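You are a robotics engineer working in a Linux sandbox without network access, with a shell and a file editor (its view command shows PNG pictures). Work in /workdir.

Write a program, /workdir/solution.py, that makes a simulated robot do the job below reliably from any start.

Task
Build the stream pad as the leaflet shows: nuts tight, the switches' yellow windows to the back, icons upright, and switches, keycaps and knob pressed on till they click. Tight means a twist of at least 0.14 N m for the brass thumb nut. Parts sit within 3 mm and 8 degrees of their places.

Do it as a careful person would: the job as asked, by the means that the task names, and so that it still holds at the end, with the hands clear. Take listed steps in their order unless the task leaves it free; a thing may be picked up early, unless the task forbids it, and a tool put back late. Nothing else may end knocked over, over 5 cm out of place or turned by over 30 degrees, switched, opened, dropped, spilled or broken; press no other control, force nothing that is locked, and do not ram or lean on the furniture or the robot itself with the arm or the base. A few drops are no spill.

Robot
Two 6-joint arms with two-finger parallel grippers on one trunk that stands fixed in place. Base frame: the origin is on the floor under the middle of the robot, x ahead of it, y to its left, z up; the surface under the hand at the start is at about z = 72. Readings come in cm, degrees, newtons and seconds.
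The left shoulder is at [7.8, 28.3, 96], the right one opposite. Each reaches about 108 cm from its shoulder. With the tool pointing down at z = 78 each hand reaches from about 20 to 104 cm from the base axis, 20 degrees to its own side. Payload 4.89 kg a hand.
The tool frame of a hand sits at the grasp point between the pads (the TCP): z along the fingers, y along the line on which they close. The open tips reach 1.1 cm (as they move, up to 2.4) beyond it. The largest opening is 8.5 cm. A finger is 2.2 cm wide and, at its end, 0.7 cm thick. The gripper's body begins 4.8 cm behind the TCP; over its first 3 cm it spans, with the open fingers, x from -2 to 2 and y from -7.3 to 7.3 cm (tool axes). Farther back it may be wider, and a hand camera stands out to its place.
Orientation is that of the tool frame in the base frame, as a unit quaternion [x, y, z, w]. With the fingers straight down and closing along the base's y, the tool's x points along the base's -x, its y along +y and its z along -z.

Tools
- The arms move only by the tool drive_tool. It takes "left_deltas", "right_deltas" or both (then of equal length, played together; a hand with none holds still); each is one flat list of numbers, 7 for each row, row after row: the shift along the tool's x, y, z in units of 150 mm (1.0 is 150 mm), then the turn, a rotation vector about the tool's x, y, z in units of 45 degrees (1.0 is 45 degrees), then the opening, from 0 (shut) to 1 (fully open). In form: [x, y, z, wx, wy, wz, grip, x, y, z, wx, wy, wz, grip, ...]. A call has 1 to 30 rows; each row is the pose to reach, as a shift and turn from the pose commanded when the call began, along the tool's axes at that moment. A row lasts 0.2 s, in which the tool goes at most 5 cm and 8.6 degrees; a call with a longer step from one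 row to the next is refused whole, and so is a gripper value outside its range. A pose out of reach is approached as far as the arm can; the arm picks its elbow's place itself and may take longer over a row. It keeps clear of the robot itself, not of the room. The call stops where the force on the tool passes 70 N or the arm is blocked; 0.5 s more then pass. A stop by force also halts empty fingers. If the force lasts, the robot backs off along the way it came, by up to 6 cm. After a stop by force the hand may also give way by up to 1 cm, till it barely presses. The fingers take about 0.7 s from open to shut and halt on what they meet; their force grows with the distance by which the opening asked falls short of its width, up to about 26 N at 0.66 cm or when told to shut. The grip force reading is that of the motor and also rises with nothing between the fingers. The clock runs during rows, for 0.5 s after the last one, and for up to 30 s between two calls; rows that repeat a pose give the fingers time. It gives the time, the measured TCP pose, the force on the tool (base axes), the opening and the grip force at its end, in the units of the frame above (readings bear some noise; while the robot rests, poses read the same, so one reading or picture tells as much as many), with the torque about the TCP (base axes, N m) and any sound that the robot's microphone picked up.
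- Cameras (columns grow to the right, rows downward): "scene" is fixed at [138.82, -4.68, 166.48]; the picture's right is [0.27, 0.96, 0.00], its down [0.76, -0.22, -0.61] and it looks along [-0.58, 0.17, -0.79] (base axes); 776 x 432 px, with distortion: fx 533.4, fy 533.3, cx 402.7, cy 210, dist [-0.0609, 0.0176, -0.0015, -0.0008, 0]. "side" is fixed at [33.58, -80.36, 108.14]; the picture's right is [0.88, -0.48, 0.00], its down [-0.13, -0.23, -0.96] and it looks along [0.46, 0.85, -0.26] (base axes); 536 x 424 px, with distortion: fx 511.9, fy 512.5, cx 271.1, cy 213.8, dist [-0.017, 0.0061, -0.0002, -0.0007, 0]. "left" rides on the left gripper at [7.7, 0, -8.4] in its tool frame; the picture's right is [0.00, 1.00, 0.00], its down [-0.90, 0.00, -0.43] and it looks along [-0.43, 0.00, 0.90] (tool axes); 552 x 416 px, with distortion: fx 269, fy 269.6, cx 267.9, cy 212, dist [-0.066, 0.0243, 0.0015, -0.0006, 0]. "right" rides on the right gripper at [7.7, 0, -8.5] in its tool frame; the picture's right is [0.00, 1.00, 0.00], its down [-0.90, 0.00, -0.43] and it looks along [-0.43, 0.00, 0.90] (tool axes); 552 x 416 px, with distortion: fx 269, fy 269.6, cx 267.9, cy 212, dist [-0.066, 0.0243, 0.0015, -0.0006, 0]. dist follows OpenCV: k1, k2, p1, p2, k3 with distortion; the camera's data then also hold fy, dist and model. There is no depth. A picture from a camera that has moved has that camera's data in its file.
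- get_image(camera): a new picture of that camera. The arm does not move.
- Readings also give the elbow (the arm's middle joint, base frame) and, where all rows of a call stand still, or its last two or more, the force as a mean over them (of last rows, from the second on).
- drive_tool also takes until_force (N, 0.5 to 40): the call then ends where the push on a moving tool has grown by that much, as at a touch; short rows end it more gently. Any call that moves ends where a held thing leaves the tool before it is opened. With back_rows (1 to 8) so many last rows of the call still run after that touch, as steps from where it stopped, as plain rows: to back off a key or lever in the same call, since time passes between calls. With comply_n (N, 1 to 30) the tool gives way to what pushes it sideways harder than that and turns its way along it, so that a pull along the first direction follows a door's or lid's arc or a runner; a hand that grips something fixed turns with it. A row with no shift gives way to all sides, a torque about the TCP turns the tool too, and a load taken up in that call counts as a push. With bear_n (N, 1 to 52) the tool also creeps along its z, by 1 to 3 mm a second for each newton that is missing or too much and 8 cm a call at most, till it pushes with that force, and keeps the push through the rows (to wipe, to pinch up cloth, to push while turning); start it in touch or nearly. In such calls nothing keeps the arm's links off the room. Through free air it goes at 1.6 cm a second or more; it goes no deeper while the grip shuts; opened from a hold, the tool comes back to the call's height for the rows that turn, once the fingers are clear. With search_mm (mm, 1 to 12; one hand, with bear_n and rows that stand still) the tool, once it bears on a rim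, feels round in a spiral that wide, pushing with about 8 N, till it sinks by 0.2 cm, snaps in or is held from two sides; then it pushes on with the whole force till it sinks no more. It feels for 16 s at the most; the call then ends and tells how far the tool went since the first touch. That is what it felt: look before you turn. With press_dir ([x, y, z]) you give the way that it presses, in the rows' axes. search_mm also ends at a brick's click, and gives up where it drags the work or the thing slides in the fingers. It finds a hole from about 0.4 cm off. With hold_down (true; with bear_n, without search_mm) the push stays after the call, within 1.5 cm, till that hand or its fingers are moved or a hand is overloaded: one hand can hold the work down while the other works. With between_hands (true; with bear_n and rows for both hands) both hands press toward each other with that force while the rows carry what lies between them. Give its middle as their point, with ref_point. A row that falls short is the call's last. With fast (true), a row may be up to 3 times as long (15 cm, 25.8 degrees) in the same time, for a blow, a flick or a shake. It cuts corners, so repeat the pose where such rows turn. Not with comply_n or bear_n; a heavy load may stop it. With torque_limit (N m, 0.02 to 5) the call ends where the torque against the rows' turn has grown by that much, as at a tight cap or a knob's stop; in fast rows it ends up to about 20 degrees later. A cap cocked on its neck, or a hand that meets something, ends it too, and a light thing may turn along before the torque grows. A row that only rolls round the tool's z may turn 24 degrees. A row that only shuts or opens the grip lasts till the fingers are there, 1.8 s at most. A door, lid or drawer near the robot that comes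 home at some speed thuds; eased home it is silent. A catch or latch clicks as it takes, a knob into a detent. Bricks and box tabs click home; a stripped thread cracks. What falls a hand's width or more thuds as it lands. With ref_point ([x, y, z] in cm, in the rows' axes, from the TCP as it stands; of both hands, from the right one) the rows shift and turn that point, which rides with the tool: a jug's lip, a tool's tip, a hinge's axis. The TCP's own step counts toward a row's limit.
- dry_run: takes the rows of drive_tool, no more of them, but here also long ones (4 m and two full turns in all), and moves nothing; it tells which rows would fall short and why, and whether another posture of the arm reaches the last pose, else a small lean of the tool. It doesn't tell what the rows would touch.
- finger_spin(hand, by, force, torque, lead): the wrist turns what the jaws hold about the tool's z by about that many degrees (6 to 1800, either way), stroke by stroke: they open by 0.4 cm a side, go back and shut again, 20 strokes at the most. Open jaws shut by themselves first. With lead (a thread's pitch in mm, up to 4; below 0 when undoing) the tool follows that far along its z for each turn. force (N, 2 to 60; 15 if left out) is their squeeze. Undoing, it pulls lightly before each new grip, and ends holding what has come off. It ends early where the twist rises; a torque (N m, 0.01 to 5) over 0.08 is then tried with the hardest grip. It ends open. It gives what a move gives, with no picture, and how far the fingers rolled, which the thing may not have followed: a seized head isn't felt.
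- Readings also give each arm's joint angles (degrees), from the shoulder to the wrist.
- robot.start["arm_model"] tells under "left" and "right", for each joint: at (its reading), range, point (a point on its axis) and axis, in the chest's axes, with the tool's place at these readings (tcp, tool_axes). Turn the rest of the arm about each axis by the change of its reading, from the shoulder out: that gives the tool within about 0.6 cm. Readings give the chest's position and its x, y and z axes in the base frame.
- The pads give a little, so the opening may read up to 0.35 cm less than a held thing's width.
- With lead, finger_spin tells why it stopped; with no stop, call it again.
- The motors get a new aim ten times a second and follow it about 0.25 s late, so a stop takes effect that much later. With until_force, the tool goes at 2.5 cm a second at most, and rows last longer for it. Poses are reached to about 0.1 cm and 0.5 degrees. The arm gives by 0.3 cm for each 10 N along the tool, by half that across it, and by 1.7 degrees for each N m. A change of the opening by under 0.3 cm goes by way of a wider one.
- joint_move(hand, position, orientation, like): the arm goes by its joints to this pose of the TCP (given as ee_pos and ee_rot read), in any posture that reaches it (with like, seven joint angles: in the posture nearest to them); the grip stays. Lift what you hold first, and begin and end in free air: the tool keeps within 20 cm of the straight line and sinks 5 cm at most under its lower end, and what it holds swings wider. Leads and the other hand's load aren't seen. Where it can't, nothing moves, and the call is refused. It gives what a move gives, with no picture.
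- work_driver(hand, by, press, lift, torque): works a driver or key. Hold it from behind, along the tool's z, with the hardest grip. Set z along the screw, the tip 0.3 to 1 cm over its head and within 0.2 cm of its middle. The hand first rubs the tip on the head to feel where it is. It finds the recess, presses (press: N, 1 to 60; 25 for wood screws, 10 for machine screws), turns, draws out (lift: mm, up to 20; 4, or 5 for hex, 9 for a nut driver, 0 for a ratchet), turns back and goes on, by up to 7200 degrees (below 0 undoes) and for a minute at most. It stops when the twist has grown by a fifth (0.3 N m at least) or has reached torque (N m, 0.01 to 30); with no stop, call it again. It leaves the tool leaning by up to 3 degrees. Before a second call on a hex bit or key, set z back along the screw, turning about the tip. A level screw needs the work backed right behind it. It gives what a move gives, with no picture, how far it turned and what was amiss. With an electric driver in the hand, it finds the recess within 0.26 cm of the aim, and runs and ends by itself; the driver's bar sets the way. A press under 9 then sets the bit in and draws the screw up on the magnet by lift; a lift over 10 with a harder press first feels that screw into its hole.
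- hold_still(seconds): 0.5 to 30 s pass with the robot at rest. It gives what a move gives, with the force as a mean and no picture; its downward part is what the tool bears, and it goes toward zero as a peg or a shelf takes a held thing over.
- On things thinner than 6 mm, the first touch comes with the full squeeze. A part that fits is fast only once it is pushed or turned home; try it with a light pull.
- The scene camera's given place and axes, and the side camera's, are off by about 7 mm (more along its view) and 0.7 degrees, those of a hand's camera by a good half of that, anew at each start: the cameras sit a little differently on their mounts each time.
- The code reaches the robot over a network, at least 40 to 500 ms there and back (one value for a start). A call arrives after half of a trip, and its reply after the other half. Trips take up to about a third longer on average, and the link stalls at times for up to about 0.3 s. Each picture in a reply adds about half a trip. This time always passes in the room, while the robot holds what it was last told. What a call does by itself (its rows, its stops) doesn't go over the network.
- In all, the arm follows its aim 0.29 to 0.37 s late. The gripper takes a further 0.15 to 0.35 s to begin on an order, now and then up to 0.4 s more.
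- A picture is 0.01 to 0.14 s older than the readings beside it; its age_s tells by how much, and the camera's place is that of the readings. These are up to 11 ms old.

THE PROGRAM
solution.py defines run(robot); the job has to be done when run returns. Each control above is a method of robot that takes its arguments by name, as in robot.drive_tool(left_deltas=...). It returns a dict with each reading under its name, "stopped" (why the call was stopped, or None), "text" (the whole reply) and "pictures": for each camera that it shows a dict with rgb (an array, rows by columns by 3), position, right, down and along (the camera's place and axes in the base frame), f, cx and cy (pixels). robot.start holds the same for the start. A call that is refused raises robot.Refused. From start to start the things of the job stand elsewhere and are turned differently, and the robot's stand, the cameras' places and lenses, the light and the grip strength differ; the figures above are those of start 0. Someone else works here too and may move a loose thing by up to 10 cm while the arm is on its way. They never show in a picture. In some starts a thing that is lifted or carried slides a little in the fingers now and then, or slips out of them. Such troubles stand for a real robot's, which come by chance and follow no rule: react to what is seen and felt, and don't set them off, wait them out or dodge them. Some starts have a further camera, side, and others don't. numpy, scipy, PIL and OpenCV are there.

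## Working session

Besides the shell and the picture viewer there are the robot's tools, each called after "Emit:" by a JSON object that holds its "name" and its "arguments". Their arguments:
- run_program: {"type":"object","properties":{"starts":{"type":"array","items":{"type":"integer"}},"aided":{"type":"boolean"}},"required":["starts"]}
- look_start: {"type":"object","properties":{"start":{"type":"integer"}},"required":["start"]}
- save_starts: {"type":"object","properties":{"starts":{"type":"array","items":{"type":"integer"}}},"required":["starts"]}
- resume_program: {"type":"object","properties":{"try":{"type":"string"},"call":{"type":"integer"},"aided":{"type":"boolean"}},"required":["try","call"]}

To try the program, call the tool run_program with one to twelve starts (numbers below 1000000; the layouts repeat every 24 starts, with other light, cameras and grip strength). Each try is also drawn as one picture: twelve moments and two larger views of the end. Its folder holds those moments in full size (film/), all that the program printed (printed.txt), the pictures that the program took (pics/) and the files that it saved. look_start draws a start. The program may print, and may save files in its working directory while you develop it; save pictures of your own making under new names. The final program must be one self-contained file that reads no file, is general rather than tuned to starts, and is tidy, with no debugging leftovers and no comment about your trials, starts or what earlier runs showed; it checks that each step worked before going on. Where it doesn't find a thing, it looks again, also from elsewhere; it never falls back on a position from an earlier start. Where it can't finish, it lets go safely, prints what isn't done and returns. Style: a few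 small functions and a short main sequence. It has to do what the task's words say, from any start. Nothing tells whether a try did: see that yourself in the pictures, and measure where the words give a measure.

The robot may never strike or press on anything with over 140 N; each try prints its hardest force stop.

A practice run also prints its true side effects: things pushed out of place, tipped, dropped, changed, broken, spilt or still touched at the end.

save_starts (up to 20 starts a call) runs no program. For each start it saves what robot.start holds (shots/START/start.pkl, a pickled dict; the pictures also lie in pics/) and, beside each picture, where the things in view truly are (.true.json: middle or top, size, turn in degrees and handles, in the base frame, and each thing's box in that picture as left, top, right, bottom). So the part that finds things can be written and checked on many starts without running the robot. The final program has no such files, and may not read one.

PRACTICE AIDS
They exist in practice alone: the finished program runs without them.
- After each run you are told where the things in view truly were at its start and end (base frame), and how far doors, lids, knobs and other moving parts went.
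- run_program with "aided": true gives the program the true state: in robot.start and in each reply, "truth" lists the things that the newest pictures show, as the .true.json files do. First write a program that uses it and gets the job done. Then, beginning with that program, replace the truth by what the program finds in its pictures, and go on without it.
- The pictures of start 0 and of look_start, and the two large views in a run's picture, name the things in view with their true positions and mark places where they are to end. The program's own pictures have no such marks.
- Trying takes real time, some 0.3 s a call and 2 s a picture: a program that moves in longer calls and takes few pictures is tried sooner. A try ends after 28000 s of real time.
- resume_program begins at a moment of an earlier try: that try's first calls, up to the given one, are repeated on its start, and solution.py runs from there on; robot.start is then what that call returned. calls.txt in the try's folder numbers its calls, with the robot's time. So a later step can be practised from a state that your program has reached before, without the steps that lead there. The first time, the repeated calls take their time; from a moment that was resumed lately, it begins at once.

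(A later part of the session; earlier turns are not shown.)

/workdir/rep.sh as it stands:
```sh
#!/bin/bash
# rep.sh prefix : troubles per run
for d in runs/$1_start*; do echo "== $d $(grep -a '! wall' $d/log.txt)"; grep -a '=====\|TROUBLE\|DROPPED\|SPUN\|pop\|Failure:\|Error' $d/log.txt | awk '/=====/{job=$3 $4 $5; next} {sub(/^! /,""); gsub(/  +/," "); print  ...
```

```bash
cd /workdir && cp -r src src_v22 && ./rep.sh 030 90 | uniq -w 48 -c | cut -c6-
```

```text
 1 == runs/030_start14 ! wall 5001 cpu 160
 1   plate: TROUBLE left hand: stopped in row 1 (left hand): the held thing left the tool; the command
 1   yellow(1.2,-1.2): TROUBLE it slipped out of the fingers [78.84 7.79 82.88] 
 1   red(1.2,3.6): SPUN red -16
 1   blue(-1.2,1.2): TROUBLE the grip missed [84.98 22.42 79.16] 
 1   blue(-1.2,1.2): TROUBLE the grip missed [85.33 22.32 79.09] 
 1   blue(-1.2,1.2): TROUBLE the grip missed [87.53 23.24 78.93] 
 1   blue(-1.2,1.2): TROUBLE the grip missed [87.63 23.28 78.98] 
 3   blue(-1.2,1.2): TROUBLE the blue won't stand upright [87.23 23.51 78.7 ] 
 1   blue(-1.2,1.2): SPUN blue -15
 1   knob(1.2,-3.6): TROUBLE it has been moved [ 63.19 -11.5 76.69] 
 1   knob(1.2,-3.6):  if _time.time()-_T0>_CAP: raise TimeoutError('wall cap')
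 1   knob(1.2,-3.6): TimeoutError: wall cap
 1 == runs/030_start50 ! wall 5001 cpu 219
 1   foam: DROPPED layer 0.14
 1   orange(1.2,1.2): SPUN orange -18
 1   red(1.2,3.6): TROUBLE the grip missed [76.22 -9.81 79.45] 
 1   red(1.2,3.6): TROUBLE the grip missed [76.16 -9.77 79.44] 
 1   blue(-1.2,1.2): TROUBLE the grip missed [58.73 5.35 78.15] 
 1   blue(-1.2,1.2): TROUBLE the grip missed [59.21 4.87 78.07] 
 1   blue(-1.2,1.2): TROUBLE the grip missed [69.47 16.42 78.89] 
 1   blue(-1.2,1.2): SPUN blue -20
 1   blue(-1.2,1.2): TROUBLE the blue doesn't sit right [74.37 2.63 81.86] 
 1   blue(-1.2,1.2): 1151 ! r t1877 [74.58 2.2 79.06] F [-2.5 -1.2 9.1] w 1.79 heard: pop
 1   blue(-1.2,1.2): TROUBLE right hand: stopped in row 1 (right hand): the held thing left the tool; the comma
 1   blue(-1.2,1.2): TROUBLE no way to grip the switch [77.06 2.23 83.03] 
 1   blue(-1.2,1.2): TROUBLE the fingers met something on the way down [74.44 2.58 80.5 ] 
 1   blue(-1.2,1.2): TROUBLE it has been moved [ 74.46 -12.77 77.62] 
 2   blue(-1.2,1.2): TROUBLE no blue is to be seen [59.96 45.44 87.87] 
 1   blue(-1.2,1.2):  if _time.time()-_T0>_CAP: raise TimeoutError('wall cap')
 1   blue(-1.2,1.2): TimeoutError: wall cap
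 1 == runs/030_start51 ! wall 5003 cpu 87
 1   circuit: DROPPED layer 0.63
 1   circuit: TROUBLE it slipped out of the fingers [76.56 24.62 77.88] 
 1   plate: TROUBLE it slipped out of the fingers [94. 23.14 77.89] 
 3   plate: TROUBLE the layer doesn't lie flat on the pad [93.02 26.01 82.33] 
 1   plate: DROPPED layer 0.58
 1   switch(-1.2,-1.2): TROUBLE it slipped out of the fingers [78.4 -9.26 80.99] 
 1   orange(1.2,1.2): DROPPED orange [-4.5 -9.86 0. ]
 1   green(-1.2,3.6):  if _time.time()-_T0>_CAP: raise TimeoutError('wall cap')
 1   green(-1.2,3.6): TimeoutError: wall cap
 1 == runs/030_start52 ! wall 5003 cpu 258
 1   foam: DROPPED layer 0.64
 1   thumb(0,-7): TROUBLE it slid in the fingers [73.76 -8.46 79.2 ] 
 1   orange(1.2,1.2): TROUBLE it slipped out of the fingers [ 69.67 -11.98 82.74] 
 1   purple(-1.2,-1.2): TROUBLE it slipped out of the fingers [63.27 -2.25 80.83] 
 1   purple(-1.2,-1.2): SPUN purple 19
 1   purple(-1.2,-1.2): 969 ! l t1616 [69.56 5.3 79.02] F [ 0. -0.5 -0.8] w 2.1 heard: pop
 1   purple(-1.2,-1.2): TROUBLE the purple doesn't sit right [69.61 5.28 82.02] 
 1   purple(-1.2,-1.2): TROUBLE the grip missed [70.01 5.33 80.78] 
 2   purple(-1.2,-1.2): TROUBLE the grip missed [69.94 5.35 80.78] 
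 2   purple(-1.2,-1.2): TROUBLE no purple is to be seen [60.02 45.2 87.85] 
 1   purple(-1.2,-1.2):  if _time.time()-_T0>_CAP: raise TimeoutError('wall cap')
 1   purple(-1.2,-1.2): TimeoutError: wall cap
 1 == runs/030_start53 ! wall 1821 cpu 143
 1   plate: DROPPED layer 0.67
 1   plate: DROPPED layer 0.29
 1   plate: TROUBLE the grip missed [75.27 6.67 77.72] 
11   plate: TROUBLE a piece of the pad isn't to be seen [73.69 -8.77 81.58] 
 1   plate: Failure: a piece of the pad isn't to be seen
 1 == runs/030_start54 ! wall 1474 cpu 37
 1   circuit: DROPPED layer 0.40
 1   circuit: DROPPED layer 0.48
 1   circuit: DROPPED layer 0.76
 1   plate: TROUBLE it slipped out of the fingers [89.04 29.04 78.16] 
 1   plate: TROUBLE the grip missed [89.04 29.47 78.53] 
 1   plate: TROUBLE the grip missed [90.91 23.89 78.51] 
 1   plate: TROUBLE the grip missed [90.89 23.94 78.57] 
 1   plate: TROUBLE the grip missed [91.08 23.91 78.42] 
 1   plate: TROUBLE the grip missed [90.73 23.87 78.5 ] 
 1   plate: TROUBLE the grip missed [90.9 24.08 78.53] 
 1   plate: TROUBLE the grip missed [90.92 23.97 78.56] 
 1   plate: TROUBLE the grip missed [91.01 24.01 78.44] 
 1   plate: TROUBLE the grip missed [90.92 24.03 78.46] 
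 1   plate: TROUBLE the grip missed [90.99 24.03 78.45] 
 1   plate: TROUBLE the grip missed [90.94 24.17 78.51] 
 1   plate: TROUBLE the grip missed [90.97 24.1 78.44] 
 1   plate: TROUBLE the grip missed [90.98 24.12 78.64] 
 1   plate: Failure: the grip missed
 1 == runs/030_start55 ! wall 3314 cpu 67
 1   plate: TROUBLE it slipped out of the fingers [71.44 13.51 80.27] 
 1   purple(-1.2,-1.2): SPUN purple 17
 1 == runs/030_start56 ! wall 5002 cpu 156
 1   plate: DROPPED layer 0.61
 1   switch(1.2,-1.2): TROUBLE it slipped out of the fingers [73.74 -5.86 81. ] 
 1   switch(-1.2,3.6): DROPPED switch [ 3.53 -7.82 0. ]
 1   orange(1.2,1.2): TROUBLE the orange doesn't sit right [71.34 7.63 83.05] 
 1   orange(1.2,1.2): TROUBLE the grip missed [71.63 7.75 82.14] 
 1   orange(1.2,1.2): 814 ! l t1676 [71.51 7.85 78.94] F [0.9 0.2 2.9] w 2.13 heard: pop
 1   orange(1.2,1.2): TROUBLE the grip missed [71.66 7.49 80.8 ] 
 1   orange(1.2,1.2): 847 ! l t1736 [71.55 7.82 77.55] F [1.7 0.5 2.9] w 0.95 heard: pop
 1   orange(1.2,1.2): TROUBLE the grip missed [71.59 7.85 80.4 ] 
 1   orange(1.2,1.2): 949 ! l t1905 [68.94 22.74 77.96] F [ 0.9 -0.1 -0.5] w 1.8 heard: pop
 1   orange(1.2,1.2): TROUBLE the fingers met something on the way down [69.42 23.07 78.66] 
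 2   orange(1.2,1.2): TROUBLE a part on the pad doesn't click [69.02 3.1 80.28] 
 1   orange(1.2,1.2):  if _time.time()-_T0>_CAP: raise TimeoutError('wall cap')
 1   orange(1.2,1.2): TimeoutError: wall cap
 1 == runs/030_start57 ! wall 5001 cpu 111
 1   orange(1.2,1.2): SPUN orange 15
 1   orange(1.2,1.2): TROUBLE the orange doesn't sit right [77.17 2.63 81.87] 
 1   orange(1.2,1.2): 735 ! l t1670 [77.26 2.94 81.61] F [-0.2 0.3 -0.4] w 1.5 heard: pop
 1   purple(-1.2,-1.2): SPUN purple -11
 1   purple(-1.2,-1.2): TROUBLE the purple doesn't sit right [74.74 0.26 81.99] 
 1   purple(-1.2,-1.2): 965 ! l t2091 [74.76 0.25 81.51] F [-0.9 -0.5 0.6] w 1.52 heard: pop
 1   blue(-1.2,1.2): TROUBLE the grip missed [87.8 10.36 79. ] 
 1   blue(-1.2,1.2): SPUN blue 12
 1   pink(-1.2,-3.6): SPUN pink 17
 1   pink(-1.2,-3.6): 1229 ! l t2564 [74.71 -2.3 79.05] F [-1.7 0.3 2. ] w 1.65 heard: pop
 1   pink(-1.2,-3.6): TROUBLE the pink doesn't sit right [74.76 -2.23 81.97] 
 1   pink(-1.2,-3.6): 1286 ! l t2665 [75.2 -2.31 81.04] F [-0.7 0.7 0.4] w 1.61 heard: pop
 1   knob(1.2,-3.6):  if _time.time()-_T0>_CAP: raise TimeoutError('wall cap')
 1   knob(1.2,-3.6): TimeoutError: wall cap
 1 == runs/030_start58 ! wall 1771 cpu 155
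 1   plate: DROPPED layer 0.19
 1   plate: TROUBLE the grip missed [78.34 17.27 78.8 ] 
12   plate: TROUBLE a piece of the pad isn't to be seen [78.69 0.85 81.74] 
 1   plate: Failure: a piece of the pad isn't to be seen
 1 == runs/030_start59 ! wall 4097 cpu 116
 1   thumb(0,7): TROUBLE it slipped out of the fingers [76.25 13.68 81.3 ] 
 1   switch(1.2,-1.2): TROUBLE it slid in the fingers [69.42 -8.38 79.1 ] 
 1   switch(-1.2,3.6): DROPPED switch [ 3.33 -2.83 0. ]
 1   blue(-1.2,1.2): SPUN blue 17
 1 == runs/030_start60 ! wall 5002 cpu 153
 1   yellow(1.2,-1.2): SPUN yellow 10
 1   orange(1.2,1.2): SPUN orange -14
 1   red(1.2,3.6): SPUN red -11
 1   blue(-1.2,1.2): SPUN blue 18
 1   knob(1.2,-3.6): DROPPED knob [-2.99 -3.03 0. ]
 2   knob(1.2,-3.6): TROUBLE it has been moved [ 63.87 -19.6 77.56] 
 1   knob(1.2,-3.6): TROUBLE the knob won't stand upright [ 66.89 -24.36 78.4 ] 
 1   knob(1.2,-3.6): TROUBLE left hand: stopped in row 1 (left hand): the held thing left the tool; the command
 1   knob(1.2,-3.6): TROUBLE it has been moved [ 67.31 -23.6 77.67] 
 1   knob(1.2,-3.6): TROUBLE it has been moved [ 65.47 -26.43 77.19] 
 1   knob(1.2,-3.6): TROUBLE the knob won't stand upright [ 62.92 -27.44 78.98] 
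 1   knob(1.2,-3.6):  if _time.time()-_T0>_CAP: raise TimeoutError('wall cap')
 1   knob(1.2,-3.6): TimeoutError: wall cap
```

```bash
cd /workdir; echo == 56; awk '/===== orange/{p=1} p' runs/030_start56/log.txt | grep -a '!' | grep -av 'w 8\.[45]\|level' | head -36 | cut -c1-135; echo == 54; awk '/===== plate/{p=1} p' runs/030_start54/log.txt | grep -a '^! [lts]\|until_force\|w 0\.\|TROUB' | head -16 | cut -c1-120; echo == 51; awk '/===== plate/{p=1} p' runs/030_start51/log.txt | grep -a '^! [ltsih]\|TROUB' | head -24 | cut -c1-120
```

```text
== 56
! ===== orange (1.2, 1.2)
! checkpoint 743
! found orange [ 72.18 -33.01  72.42] tilt 0 yaw 142 score 3.4
! bring in right [0.35 0.   2.72] 2.2 tool y z [-0.79  0.62  0.    0.25  0.32 -0.91] end 24.0 room 0.23
750 ! r t1568  [ 71.7  -33.66  78.05] F [-0.1 -0.1 -1.2] w 2.21 
753 ! r t1572 {'until_force': 4} [ 71.61 -33.6   75.08] F [-0.2 -0.7  0.6] w 2.21 
756 ! r t1576  [ 71.6  -33.59  74.97] F [0.4 0.1 0. ] w 1.63 
760 ! r t1586 {'until_force': 2} [ 69.84 -17.53  75.89] F [ 0.1 -0.7  0. ] w 1.63 STOP
761 ! r t1587  [ 69.84 -17.52  75.89] F [ 0.  -0.2 -0.4] w 3.09 
! found orange [ 70.7  -17.55  73.32] tilt 0 yaw 90 score 3.5
767 ! r t1596  [ 70.65 -17.59  78.85] F [ 0.1  0.  -0.1] w 3.15 
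771 ! r t1601 {'until_force': 4} [ 70.57 -17.43  75.9 ] F [-0.2  0.8 -1.2] w 3.15 
773 ! r t1604  [ 70.62 -17.55  75.88] F [-0.5 -0.1 -0.4] w 1.54 
! hold -0.05 2.47 2.47
! pad 0.6 [ 0.04 -0.    0.  ] -2.14
779 ! r t1613  [71.63  7.75 79.48] F [ 0.4 -0.1 -0.3] w 0.0 STOP stopped in row 1 (right hand): the held thing left the tool; the comma
! trouble while holding
! slipped over the seat
780 ! r t1615  [71.62  7.75 79.49] F [-0.5  0.  -0.3] w 0.61 
! locate 0.53 [70.29  6.63 74.44] [ 0.    0.   -2.01]
! pad 0.73 [0.05 0.02 0.  ] -1.88
! sits orange 2.98 [-0.   -0.04  0.  ] 48.1
! TROUBLE the orange doesn't sit right [71.34  7.63 83.05] 
! locate 0.49 [70.28  6.63 74.44] [ 0.    0.   -2.03]
! pad 0.78 [0.05 0.03 0.  ] -1.86
! change [71.53  7.74 75.74] 0.81
! newcomer orange [71.58  7.76 76.38] tilt 2 score 3.2
! bring in left [0.   0.   2.72] 4.08 tool y z [ 1.  0. -0.  0. -0. -1.] end 0 room 0.68
796 ! l t1645  [71.63  7.86 82.2 ] F [0.6 0.3 0.4] w 4.04 
799 ! l t1650 {'until_force': 4} [71.65  7.88 79.18] F [ 0.3 -0.1  0.4] w 4.04 
801 ! l t1652  [71.49  7.84 79.2 ] F [-0.3 -0.1  0. ] w 0.03  heard: snap
802 ! l t1654  [71.5   7.84 79.24] F [-0.2 -0.7  1.4] w 1.0 
! TROUBLE the grip missed [71.63  7.75 82.14] 
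! locate 0.48 [70.32  6.63 74.44] [ 0.    0.   -2.06]
! pad 0.78 [0.04 0.02 0.  ] -1.86
! change [71.56  7.73 75.74] 0.82
== 54
! locate 0.89 [89.72 29.53 74.03] [ 0.    0.   -0.15]
! locate 0.62 [76.19  1.55 74.48] [ 0.    0.   -0.21]
! take layer [0.   0.   1.54] 7 [ 0.  0. -1.]
286 ! l t387 {'until_force': 4} [89.76 29.42 75.74] F [-0.2 -0.1 -0.4] w 7.02 
292 ! l t394  [89.02 28.96 78.21] F [-0.2  0.3  0.5] w 0.0 STOP stopped in row 2 (left hand): the held thing left the to
! TROUBLE it slipped out of the fingers [89.04 29.04 78.16] 
! locate 0.37 [89.07 29.59 74.03] [0.   0.   0.05]
! locate 0.59 [76.21  1.55 74.48] [ 0.    0.   -0.19]
! take layer [0.   0.   1.54] 7 [ 0.  0. -1.]
309 ! l t417 {'until_force': 4} [89.01 29.61 75.74] F [-0.1 -0.5  0.1] w 7.04 
311 ! l t421  [89.06 29.46 76.42] F [-4.4  0.3 13.8] w 0.0 
! TROUBLE the grip missed [89.04 29.47 78.53] 
! locate 0.26 [89.13 29.58 74.03] [ 0.    0.   -4.68]
! searched 0.95 [91.33 29.39 74.05] [ 0.02 -1.28 -5.17]
! locate 0.88 [91.32 29.38 74.05] [ 0.02 -1.28 -5.21]
! locate 0.56 [76.21  1.56 74.48] [ 0.   0.  -0.2]
== 51
! locate 0.95 [94.72 24.49 73.99] [ 0.    0.   -0.75]
! locate 0.54 [81.23 -3.46 74.44] [ 0.    0.   -0.72]
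! take layer [0.   0.   1.54] 7 [ 0.  0. -1.]
! TROUBLE it slipped out of the fingers [94.   23.14 77.89] 
! locate 0.38 [94.59 23.03 73.99] [ 0.    0.   -1.14]
! locate 0.53 [81.21 -3.47 74.44] [ 0.    0.   -0.67]
! take layer [0.   0.   1.54] 7 [ 0.  0. -1.]
! in hand 0.46 [0.95 0.03 0.04] [ 0.07 -0.   -0.21]
! height [-0.04  0.06  1.33]
! height [0.2  0.05 1.31]
! in hand 0.44 [-0.    0.    0.01] [ 0.95 -0.   -0.08]
! height [ 0.07 -0.05  1.34]
! height [0.28 0.02 1.32]
! in hand 0.46 [ 0.01 -0.   -0.  ] [ 0.5  -0.   -0.03]
! height [-0.05  0.01  1.35]
! height [0.25 0.02 1.33]
! locate 0.48 [94.59 24.38 73.99] [ 0.    0.   -0.47]
! TROUBLE the layer doesn't lie flat on the pad [93.02 26.01 82.33] 
! locate 0.46 [94.58 24.38 73.99] [ 0.    0.   -0.46]
! locate 0.52 [81.22 -3.47 74.44] [ 0.    0.   -0.74]
! take layer [0.   0.   1.54] 7 [ 0.  0. -1.]
! in hand 0.36 [0.66 0.07 0.16] [-1.7   0.02  0.5 ]
! height [0.02 0.01 1.19]
! height [0.33 0.04 1.17]
```

```bash
cd /workdir; ls; wc -l src/*; cat src/a_base.py src/b_view.py src/c_hand.py
```

```text
__pycache__
base.py
dbg.py
e0.py
e1.py
e2.py
e21.py
e22.py
e23.py
e24.py
e25.py
e26.py
e27.py
e28.py
e3.py
e30.py
e4.py
ed.py
inject.py
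last.sh
lib.py
mk.sh
p1.py
p2.py
p3.py
p4.py
p5.py
p6.py
p7.py
pics
rep.sh
runs
shots
solution.py
src
src_v18
src_v19
src_v20
src_v21
src_v21_pre
src_v22
start0
t1.py
t10.py
t11.py
t12.py
t13.py
t14.py
t15.py
t16.py
t17.py
t18.py
t19.py
t2.py
t20.py
t21.py
t22.py
t23.py
t24.py
t25.py
t26.py
t27.py
t28.py
t29.py
t3.py
t30.py
t31.py
t32.py
t33.py
t34.py
t35.py
t36.py
t37.py
t38.py
t39.py
t4.py
t40.py
t41.py
t5.py
t50.py
t51.py
t52.py
t53.py
t54.py
t55.py
t6.py
t7.py
t8.py
t9.py
tmp
tools.py
undefined.py
vis.py
   68 src/a_base.py
   67 src/b_view.py
  143 src/c_hand.py
  107 src/d_shapes.py
  133 src/e_fit.py
  167 src/f_slabs.py
   92 src/g_detect.py
  303 src/h_bench.py
  174 src/i_grasp.py
  283 src/j_steps.py
   76 src/k_main.py
 1613 total
"""Builds the stream pad: three layers, two nuts, seven switches, seven keycaps and the knob.

Lengths are in cm and angles in degrees, in the robot's base frame. A pose is a pair (place, axes).
"""
import contextlib
import copy
import itertools
import re

import cv2
import numpy as np
from scipy.optimize import least_squares
from scipy.spatial.transform import Rotation

X, Y, Z = np.eye(3)
DOWN = np.diag([-1.0, 1.0, -1.0])


class Trouble(Exception):
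    """A step went wrong in a way that another attempt may mend."""


class Slip(Trouble):
    """The held thing left the fingers."""


class Failure(Exception):
    """The job can't go on."""


def turn(vector):
    """The rotation matrix of a rotation vector in degrees."""
    return Rotation.from_rotvec(vector, degrees=True).as_matrix()


def turn_vector(matrix):
    return Rotation.from_matrix(matrix).as_rotvec(degrees=True)


def unit(v):
    return v / np.maximum(np.linalg.norm(v, axis=-1, keepdims=True), 1e-9)


def wrap(angle):
    return (angle + 180) % 360 - 180


def angle_between(a, b):
    return np.degrees(np.arccos(np.clip(np.sum(unit(a) * unit(b), axis=-1), -1, 1)))


def swing(a, b):
    """The rotation vector of the shortest turn from direction a to direction b."""
    return unit(np.cross(a, b)) * angle_between(a, b)[..., None]


def heading(axes):
    return np.degrees(np.arctan2(axes[1, 0], axes[0, 0]))


def tool_axes(yaw, pitch=0.0):
    """Fingers down and turned by yaw; a positive pitch points them away from the hand's camera."""
    return turn(yaw * Z) @ turn(-pitch * Y) @ DOWN


def lean_and_yaw(axes):
    lean = swing(-Z, axes[:, 2])
    return lean, heading(turn(-lean) @ axes @ DOWN)


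# ---------------------------------------------------------------- the cameras

LENS_PLACE = np.array([7.69, 0, -8.46])
LENS_TILT = 25.5
LENS_AXES = turn(-LENS_TILT * Y) @ turn(90 * Z)


def board_colour(rgb):
    """The colour of the grey work board in a picture; all other colours are told relative to it."""
    pixels = rgb[::3, ::3].reshape(-1, 3) + 1.0
    red, green, blue = pixels.T
    grey = (abs(red / green - 1) < 0.12) & (abs(blue / green - 1.07) < 0.2) & (abs(green - 135) < 62)
    return np.float32(np.median(pixels[grey], axis=0) if grey.sum() > 300 else (125, 127, 135))


class View:
    """A picture from a hand's camera, perhaps paired with one taken before from the same place.

    All views of a hand share its correction of the camera's mount.
    """

    def __init__(self, picture, mount):
        self.rgb, self.mount, self.before = picture["rgb"], mount, None
        axes = np.c_[picture["right"], picture["down"], picture["along"]]
        self.given = np.array(picture["position"], float), Rotation.from_matrix(axes).as_matrix()
        self.focal = np.array([picture["f"], picture.get("fy", picture["f"])])
        self.centre = np.array([picture["cx"], picture["cy"]])
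        self.distortion = np.array(picture.get("dist", np.zeros(5)), float)
        self.grey = board_colour(self.rgb)

    @property
    def pose(self):
        place, axes = self.given
        return place + axes @ self.mount[:3], axes @ turn(self.mount[3:])

    @property
    def tool(self):
        axes = self.given[1] @ LENS_AXES.T
        return self.given[0] - axes @ LENS_PLACE, axes

    def carried(self, was, now):
        """The view as if its camera had gone along with a thing from one pose to another."""
        view, motion = copy.copy(self), now[1] @ was[1].T
        view.given, view.before = (now[0] + motion @ (self.given[0] - was[0]), motion @ self.given[1]), None
        return view

    def project(self, points):
        place, axes = self.pose
        local = (points - place) @ axes
        x, y = np.moveaxis(local[..., :2] / np.maximum(local[..., 2:], 0.1), -1, 0)
        k1, k2, p1, p2, k3 = self.distortion
        r = np.minimum(x * x + y * y, 3)
        gain = 1 + r * (k1 + r * (k2 + r * k3))
        bent = [x * gain + 2 * p1 * x * y + p2 * (r + 2 * x * x), y * gain + p1 * (r + 2 * y * y) + 2 * p2 * x * y]
        return np.stack(bent, -1) * self.focal + self.centre

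    def colours(self, pixels):
        """The colours at a grid of pixel positions."""
        u, v = np.moveaxis(np.float32(pixels), -1, 0)
        return cv2.remap(self.rgb, u.copy(), v.copy(), cv2.INTER_CUBIC, borderMode=cv2.BORDER_REPLICATE) / self.grey


def aim_camera(target, axes, distance):
    """The tool's pose with these axes at which its camera faces the target from that far."""
    return target - axes @ (LENS_PLACE + distance * LENS_AXES[:, 2]), axes


# ---------------------------------------------------------------- the arms

FULL_OPENING = 8.5
LOWEST_FOREARM = 85


def tip_reach(opening):
    """How far the fingertips stand beyond the TCP at this opening."""
    return np.interp(opening, [0, 1.7, 3.0, 4.2, 5.5, 7.0, 8.5], [2.41, 2.44, 2.35, 2.2, 1.97, 1.6, 1.08])


class Hand:
    """One arm: its kinematics, its moves and its camera."""

    def __init__(self, robot, name):
        self.robot, self.name, self.reply = robot, name, robot.start
        model = robot.start["arm_model"][name]
        point, axis = np.array(model["point"]), np.array(model["axis"])
        self.base = point[0] + robot.start["chest position"]
        self.span = sum(np.linalg.norm(np.cross(point[b] - point[a], axis[1])) for a, b in ((1, 3), (3, 4)))
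        self.offset = (point[5] - point[0]) @ axis[1]
        self.wrist = abs((point[6] - point[5]) @ axis[5])
        self.length = abs((model["tcp"] - point[5]) @ axis[6])
        self.mount, self.bias, self.biases = np.zeros(6), np.zeros(3), []
        self.opening, self.load, self.clicks = FULL_OPENING, [], 0

    def look(self):
        """Take a picture. The camera's place also shows by how much the tool's reading is off."""
        view = View(self.robot.get_image(camera=self.name)["pictures"][self.name], self.mount)
        self.biases.append(view.tool[0] - self.read("ee_pos"))
        self.bias = np.median(self.biases[-9:], axis=0)
        return view

    def read(self, key):
        return np.array(self.reply[f"{self.name}_{key}"])

    @property
    def place(self):
        return self.read("ee_pos") + self.bias

    @property
    def axes(self):
        return Rotation.from_quat(self.read("ee_rot")).as_matrix()

    @property
    def width(self):
        return float(self.read("grip_width"))

    def posture(self, place, axes):
        """Where the forearm ends at a pose, seen from the shoulder, the arm's heading and the wrist's roll."""
        wrist = place - self.length * axes[:, 2] - self.base
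        pan = np.arctan2(wrist[1], wrist[0]) - np.arcsin(np.clip(self.offset / np.hypot(*wrist[:2]), -1, 1))
        side = np.array([-np.sin(pan), np.cos(pan), 0])
        link = unit(np.cross(axes[:, 2], side))
        roll = np.arctan2(-link @ axes[:, 1], -link @ axes[:, 0])
        return wrist - self.wrist * link - self.offset * side, np.degrees(pan), np.degrees(roll)

    def reaches(self, place, axes):
        """Whether the arm can take up a pose, with its forearm well above the things on the table."""
        forearm, pan, roll = self.posture(place, axes)
        sideways = abs(axes[:, 2] @ turn(pan * Z)[:, 1])
        high_enough = self.base[2] + forearm[2] > LOWEST_FOREARM
        return high_enough and np.linalg.norm(forearm) < self.span - 0.6 and abs(roll) < 170 and sideways < 0.88

    def call(self, control, **arguments):
        """Use one of the robot's controls and count the parts heard to snap in or pop out. Returns the reply's text."""
        try:
            self.reply = getattr(self.robot, control)(**arguments)
        except self.robot.Refused as refusal:
            raise Trouble(f"the {self.name} hand refused a move: {refusal}") from None
        text = self.reply["text"]
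        heard = " ".join(re.findall(r"heard:.*", text))
        self.clicks += heard.count("snap") - heard.count("pop")
        if self.load and ("left the tool" in text or self.width < 0.5):
            self.load = []
            raise Slip("it slipped out of the fingers")
        return text

    def drive(self, poses, **options):
        """Play poses as rows. Returns why the call ended early, if it did."""
        place, axes = self.place, self.axes
        rows = [np.r_[axes.T @ (p - place) / 15, turn_vector(axes.T @ a) / 45, self.opening / FULL_OPENING]
                for p, a in poses]
        text = self.call("drive_tool", **{self.name + "_deltas": np.ravel(rows).tolist()}, **options)
        fell_short = "out of reach" in text and np.linalg.norm(self.place - poses[-1][0]) > 1
        return self.reply["stopped"] or ("out of reach" if fell_short else None)

    def line(self, first, last, step=4.2, sweep=7.8):
        """Poses along a straight line; the wrist rolls the way round that its joint allows."""
        (start, start_axes), (place, axes) = first, last
        (lean0, yaw0), (lean1, yaw1) = lean_and_yaw(start_axes), lean_and_yaw(axes)
        (_, pan0, roll0), (_, pan1, roll1) = self.posture(*first), self.posture(*last)
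        expected = roll1 - roll0 + pan1 - pan0
        spin = expected + wrap(yaw1 - yaw0 - expected)
        lean = np.linalg.norm(lean1 - lean0)
        count = int(max(np.linalg.norm(place - start) / step, (abs(spin) + lean) / sweep)) + 1
        return [(start + (place - start) * u, turn(lean0 + (lean1 - lean0) * u) @ tool_axes(yaw0 + spin * u))
                for u in np.arange(1, count + 1) / count]

    def move(self, place, axes=None, brisk=False):
        goal = place, self.axes if axes is None else axes
        poses = self.line((self.place, self.axes), goal, *((7, 18) if brisk else ()))
        for first in range(0, len(poses), 30):
            short = self.drive(poses[first:first + 30], **({"fast": True} if brisk else {}))
            if short:
                raise Trouble(f"{self.name} hand: {short}")

    def rise(self, height):
        self.move(self.place + height * Z)

    def grip(self, opening):
        self.opening = float(np.clip(opening, 0, FULL_OPENING))
        self.drive([(self.place, self.axes)])

    def settle(self, place, axes, within=0.05):
        """Move to a pose and take out what the arm misses it by, unless something is in the way."""
        for _ in range(4):
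            self.move(place, axes)
            if np.abs(place - self.place).max() < within or np.linalg.norm(self.read("contact_force")) > 3:
                break

    def feel(self, shift, force, step=0.2):
        """Move until something pushes back. Returns whether it did."""
        poses = self.line((self.place, self.axes), (self.place + shift, self.axes), step)
        return bool(self.drive(poses, until_force=force))

    def sink(self, place, force):
        """Go down to a place, unless something pushes back first."""
        for _ in range(3):
            if self.place[2] < place[2] + 0.05 or self.feel(place - self.place, force, 0.1):
                break

    def search(self, force=10):
        """Feel round for the hole under what the hand holds, and push it in."""
        self.drive([(self.place, self.axes)] * 3, bear_n=force, search_mm=3)

    def let_go(self, gap, height=3):
        self.load = []
        self.grip(self.width + gap)
        if height:
            self.rise(height)
```

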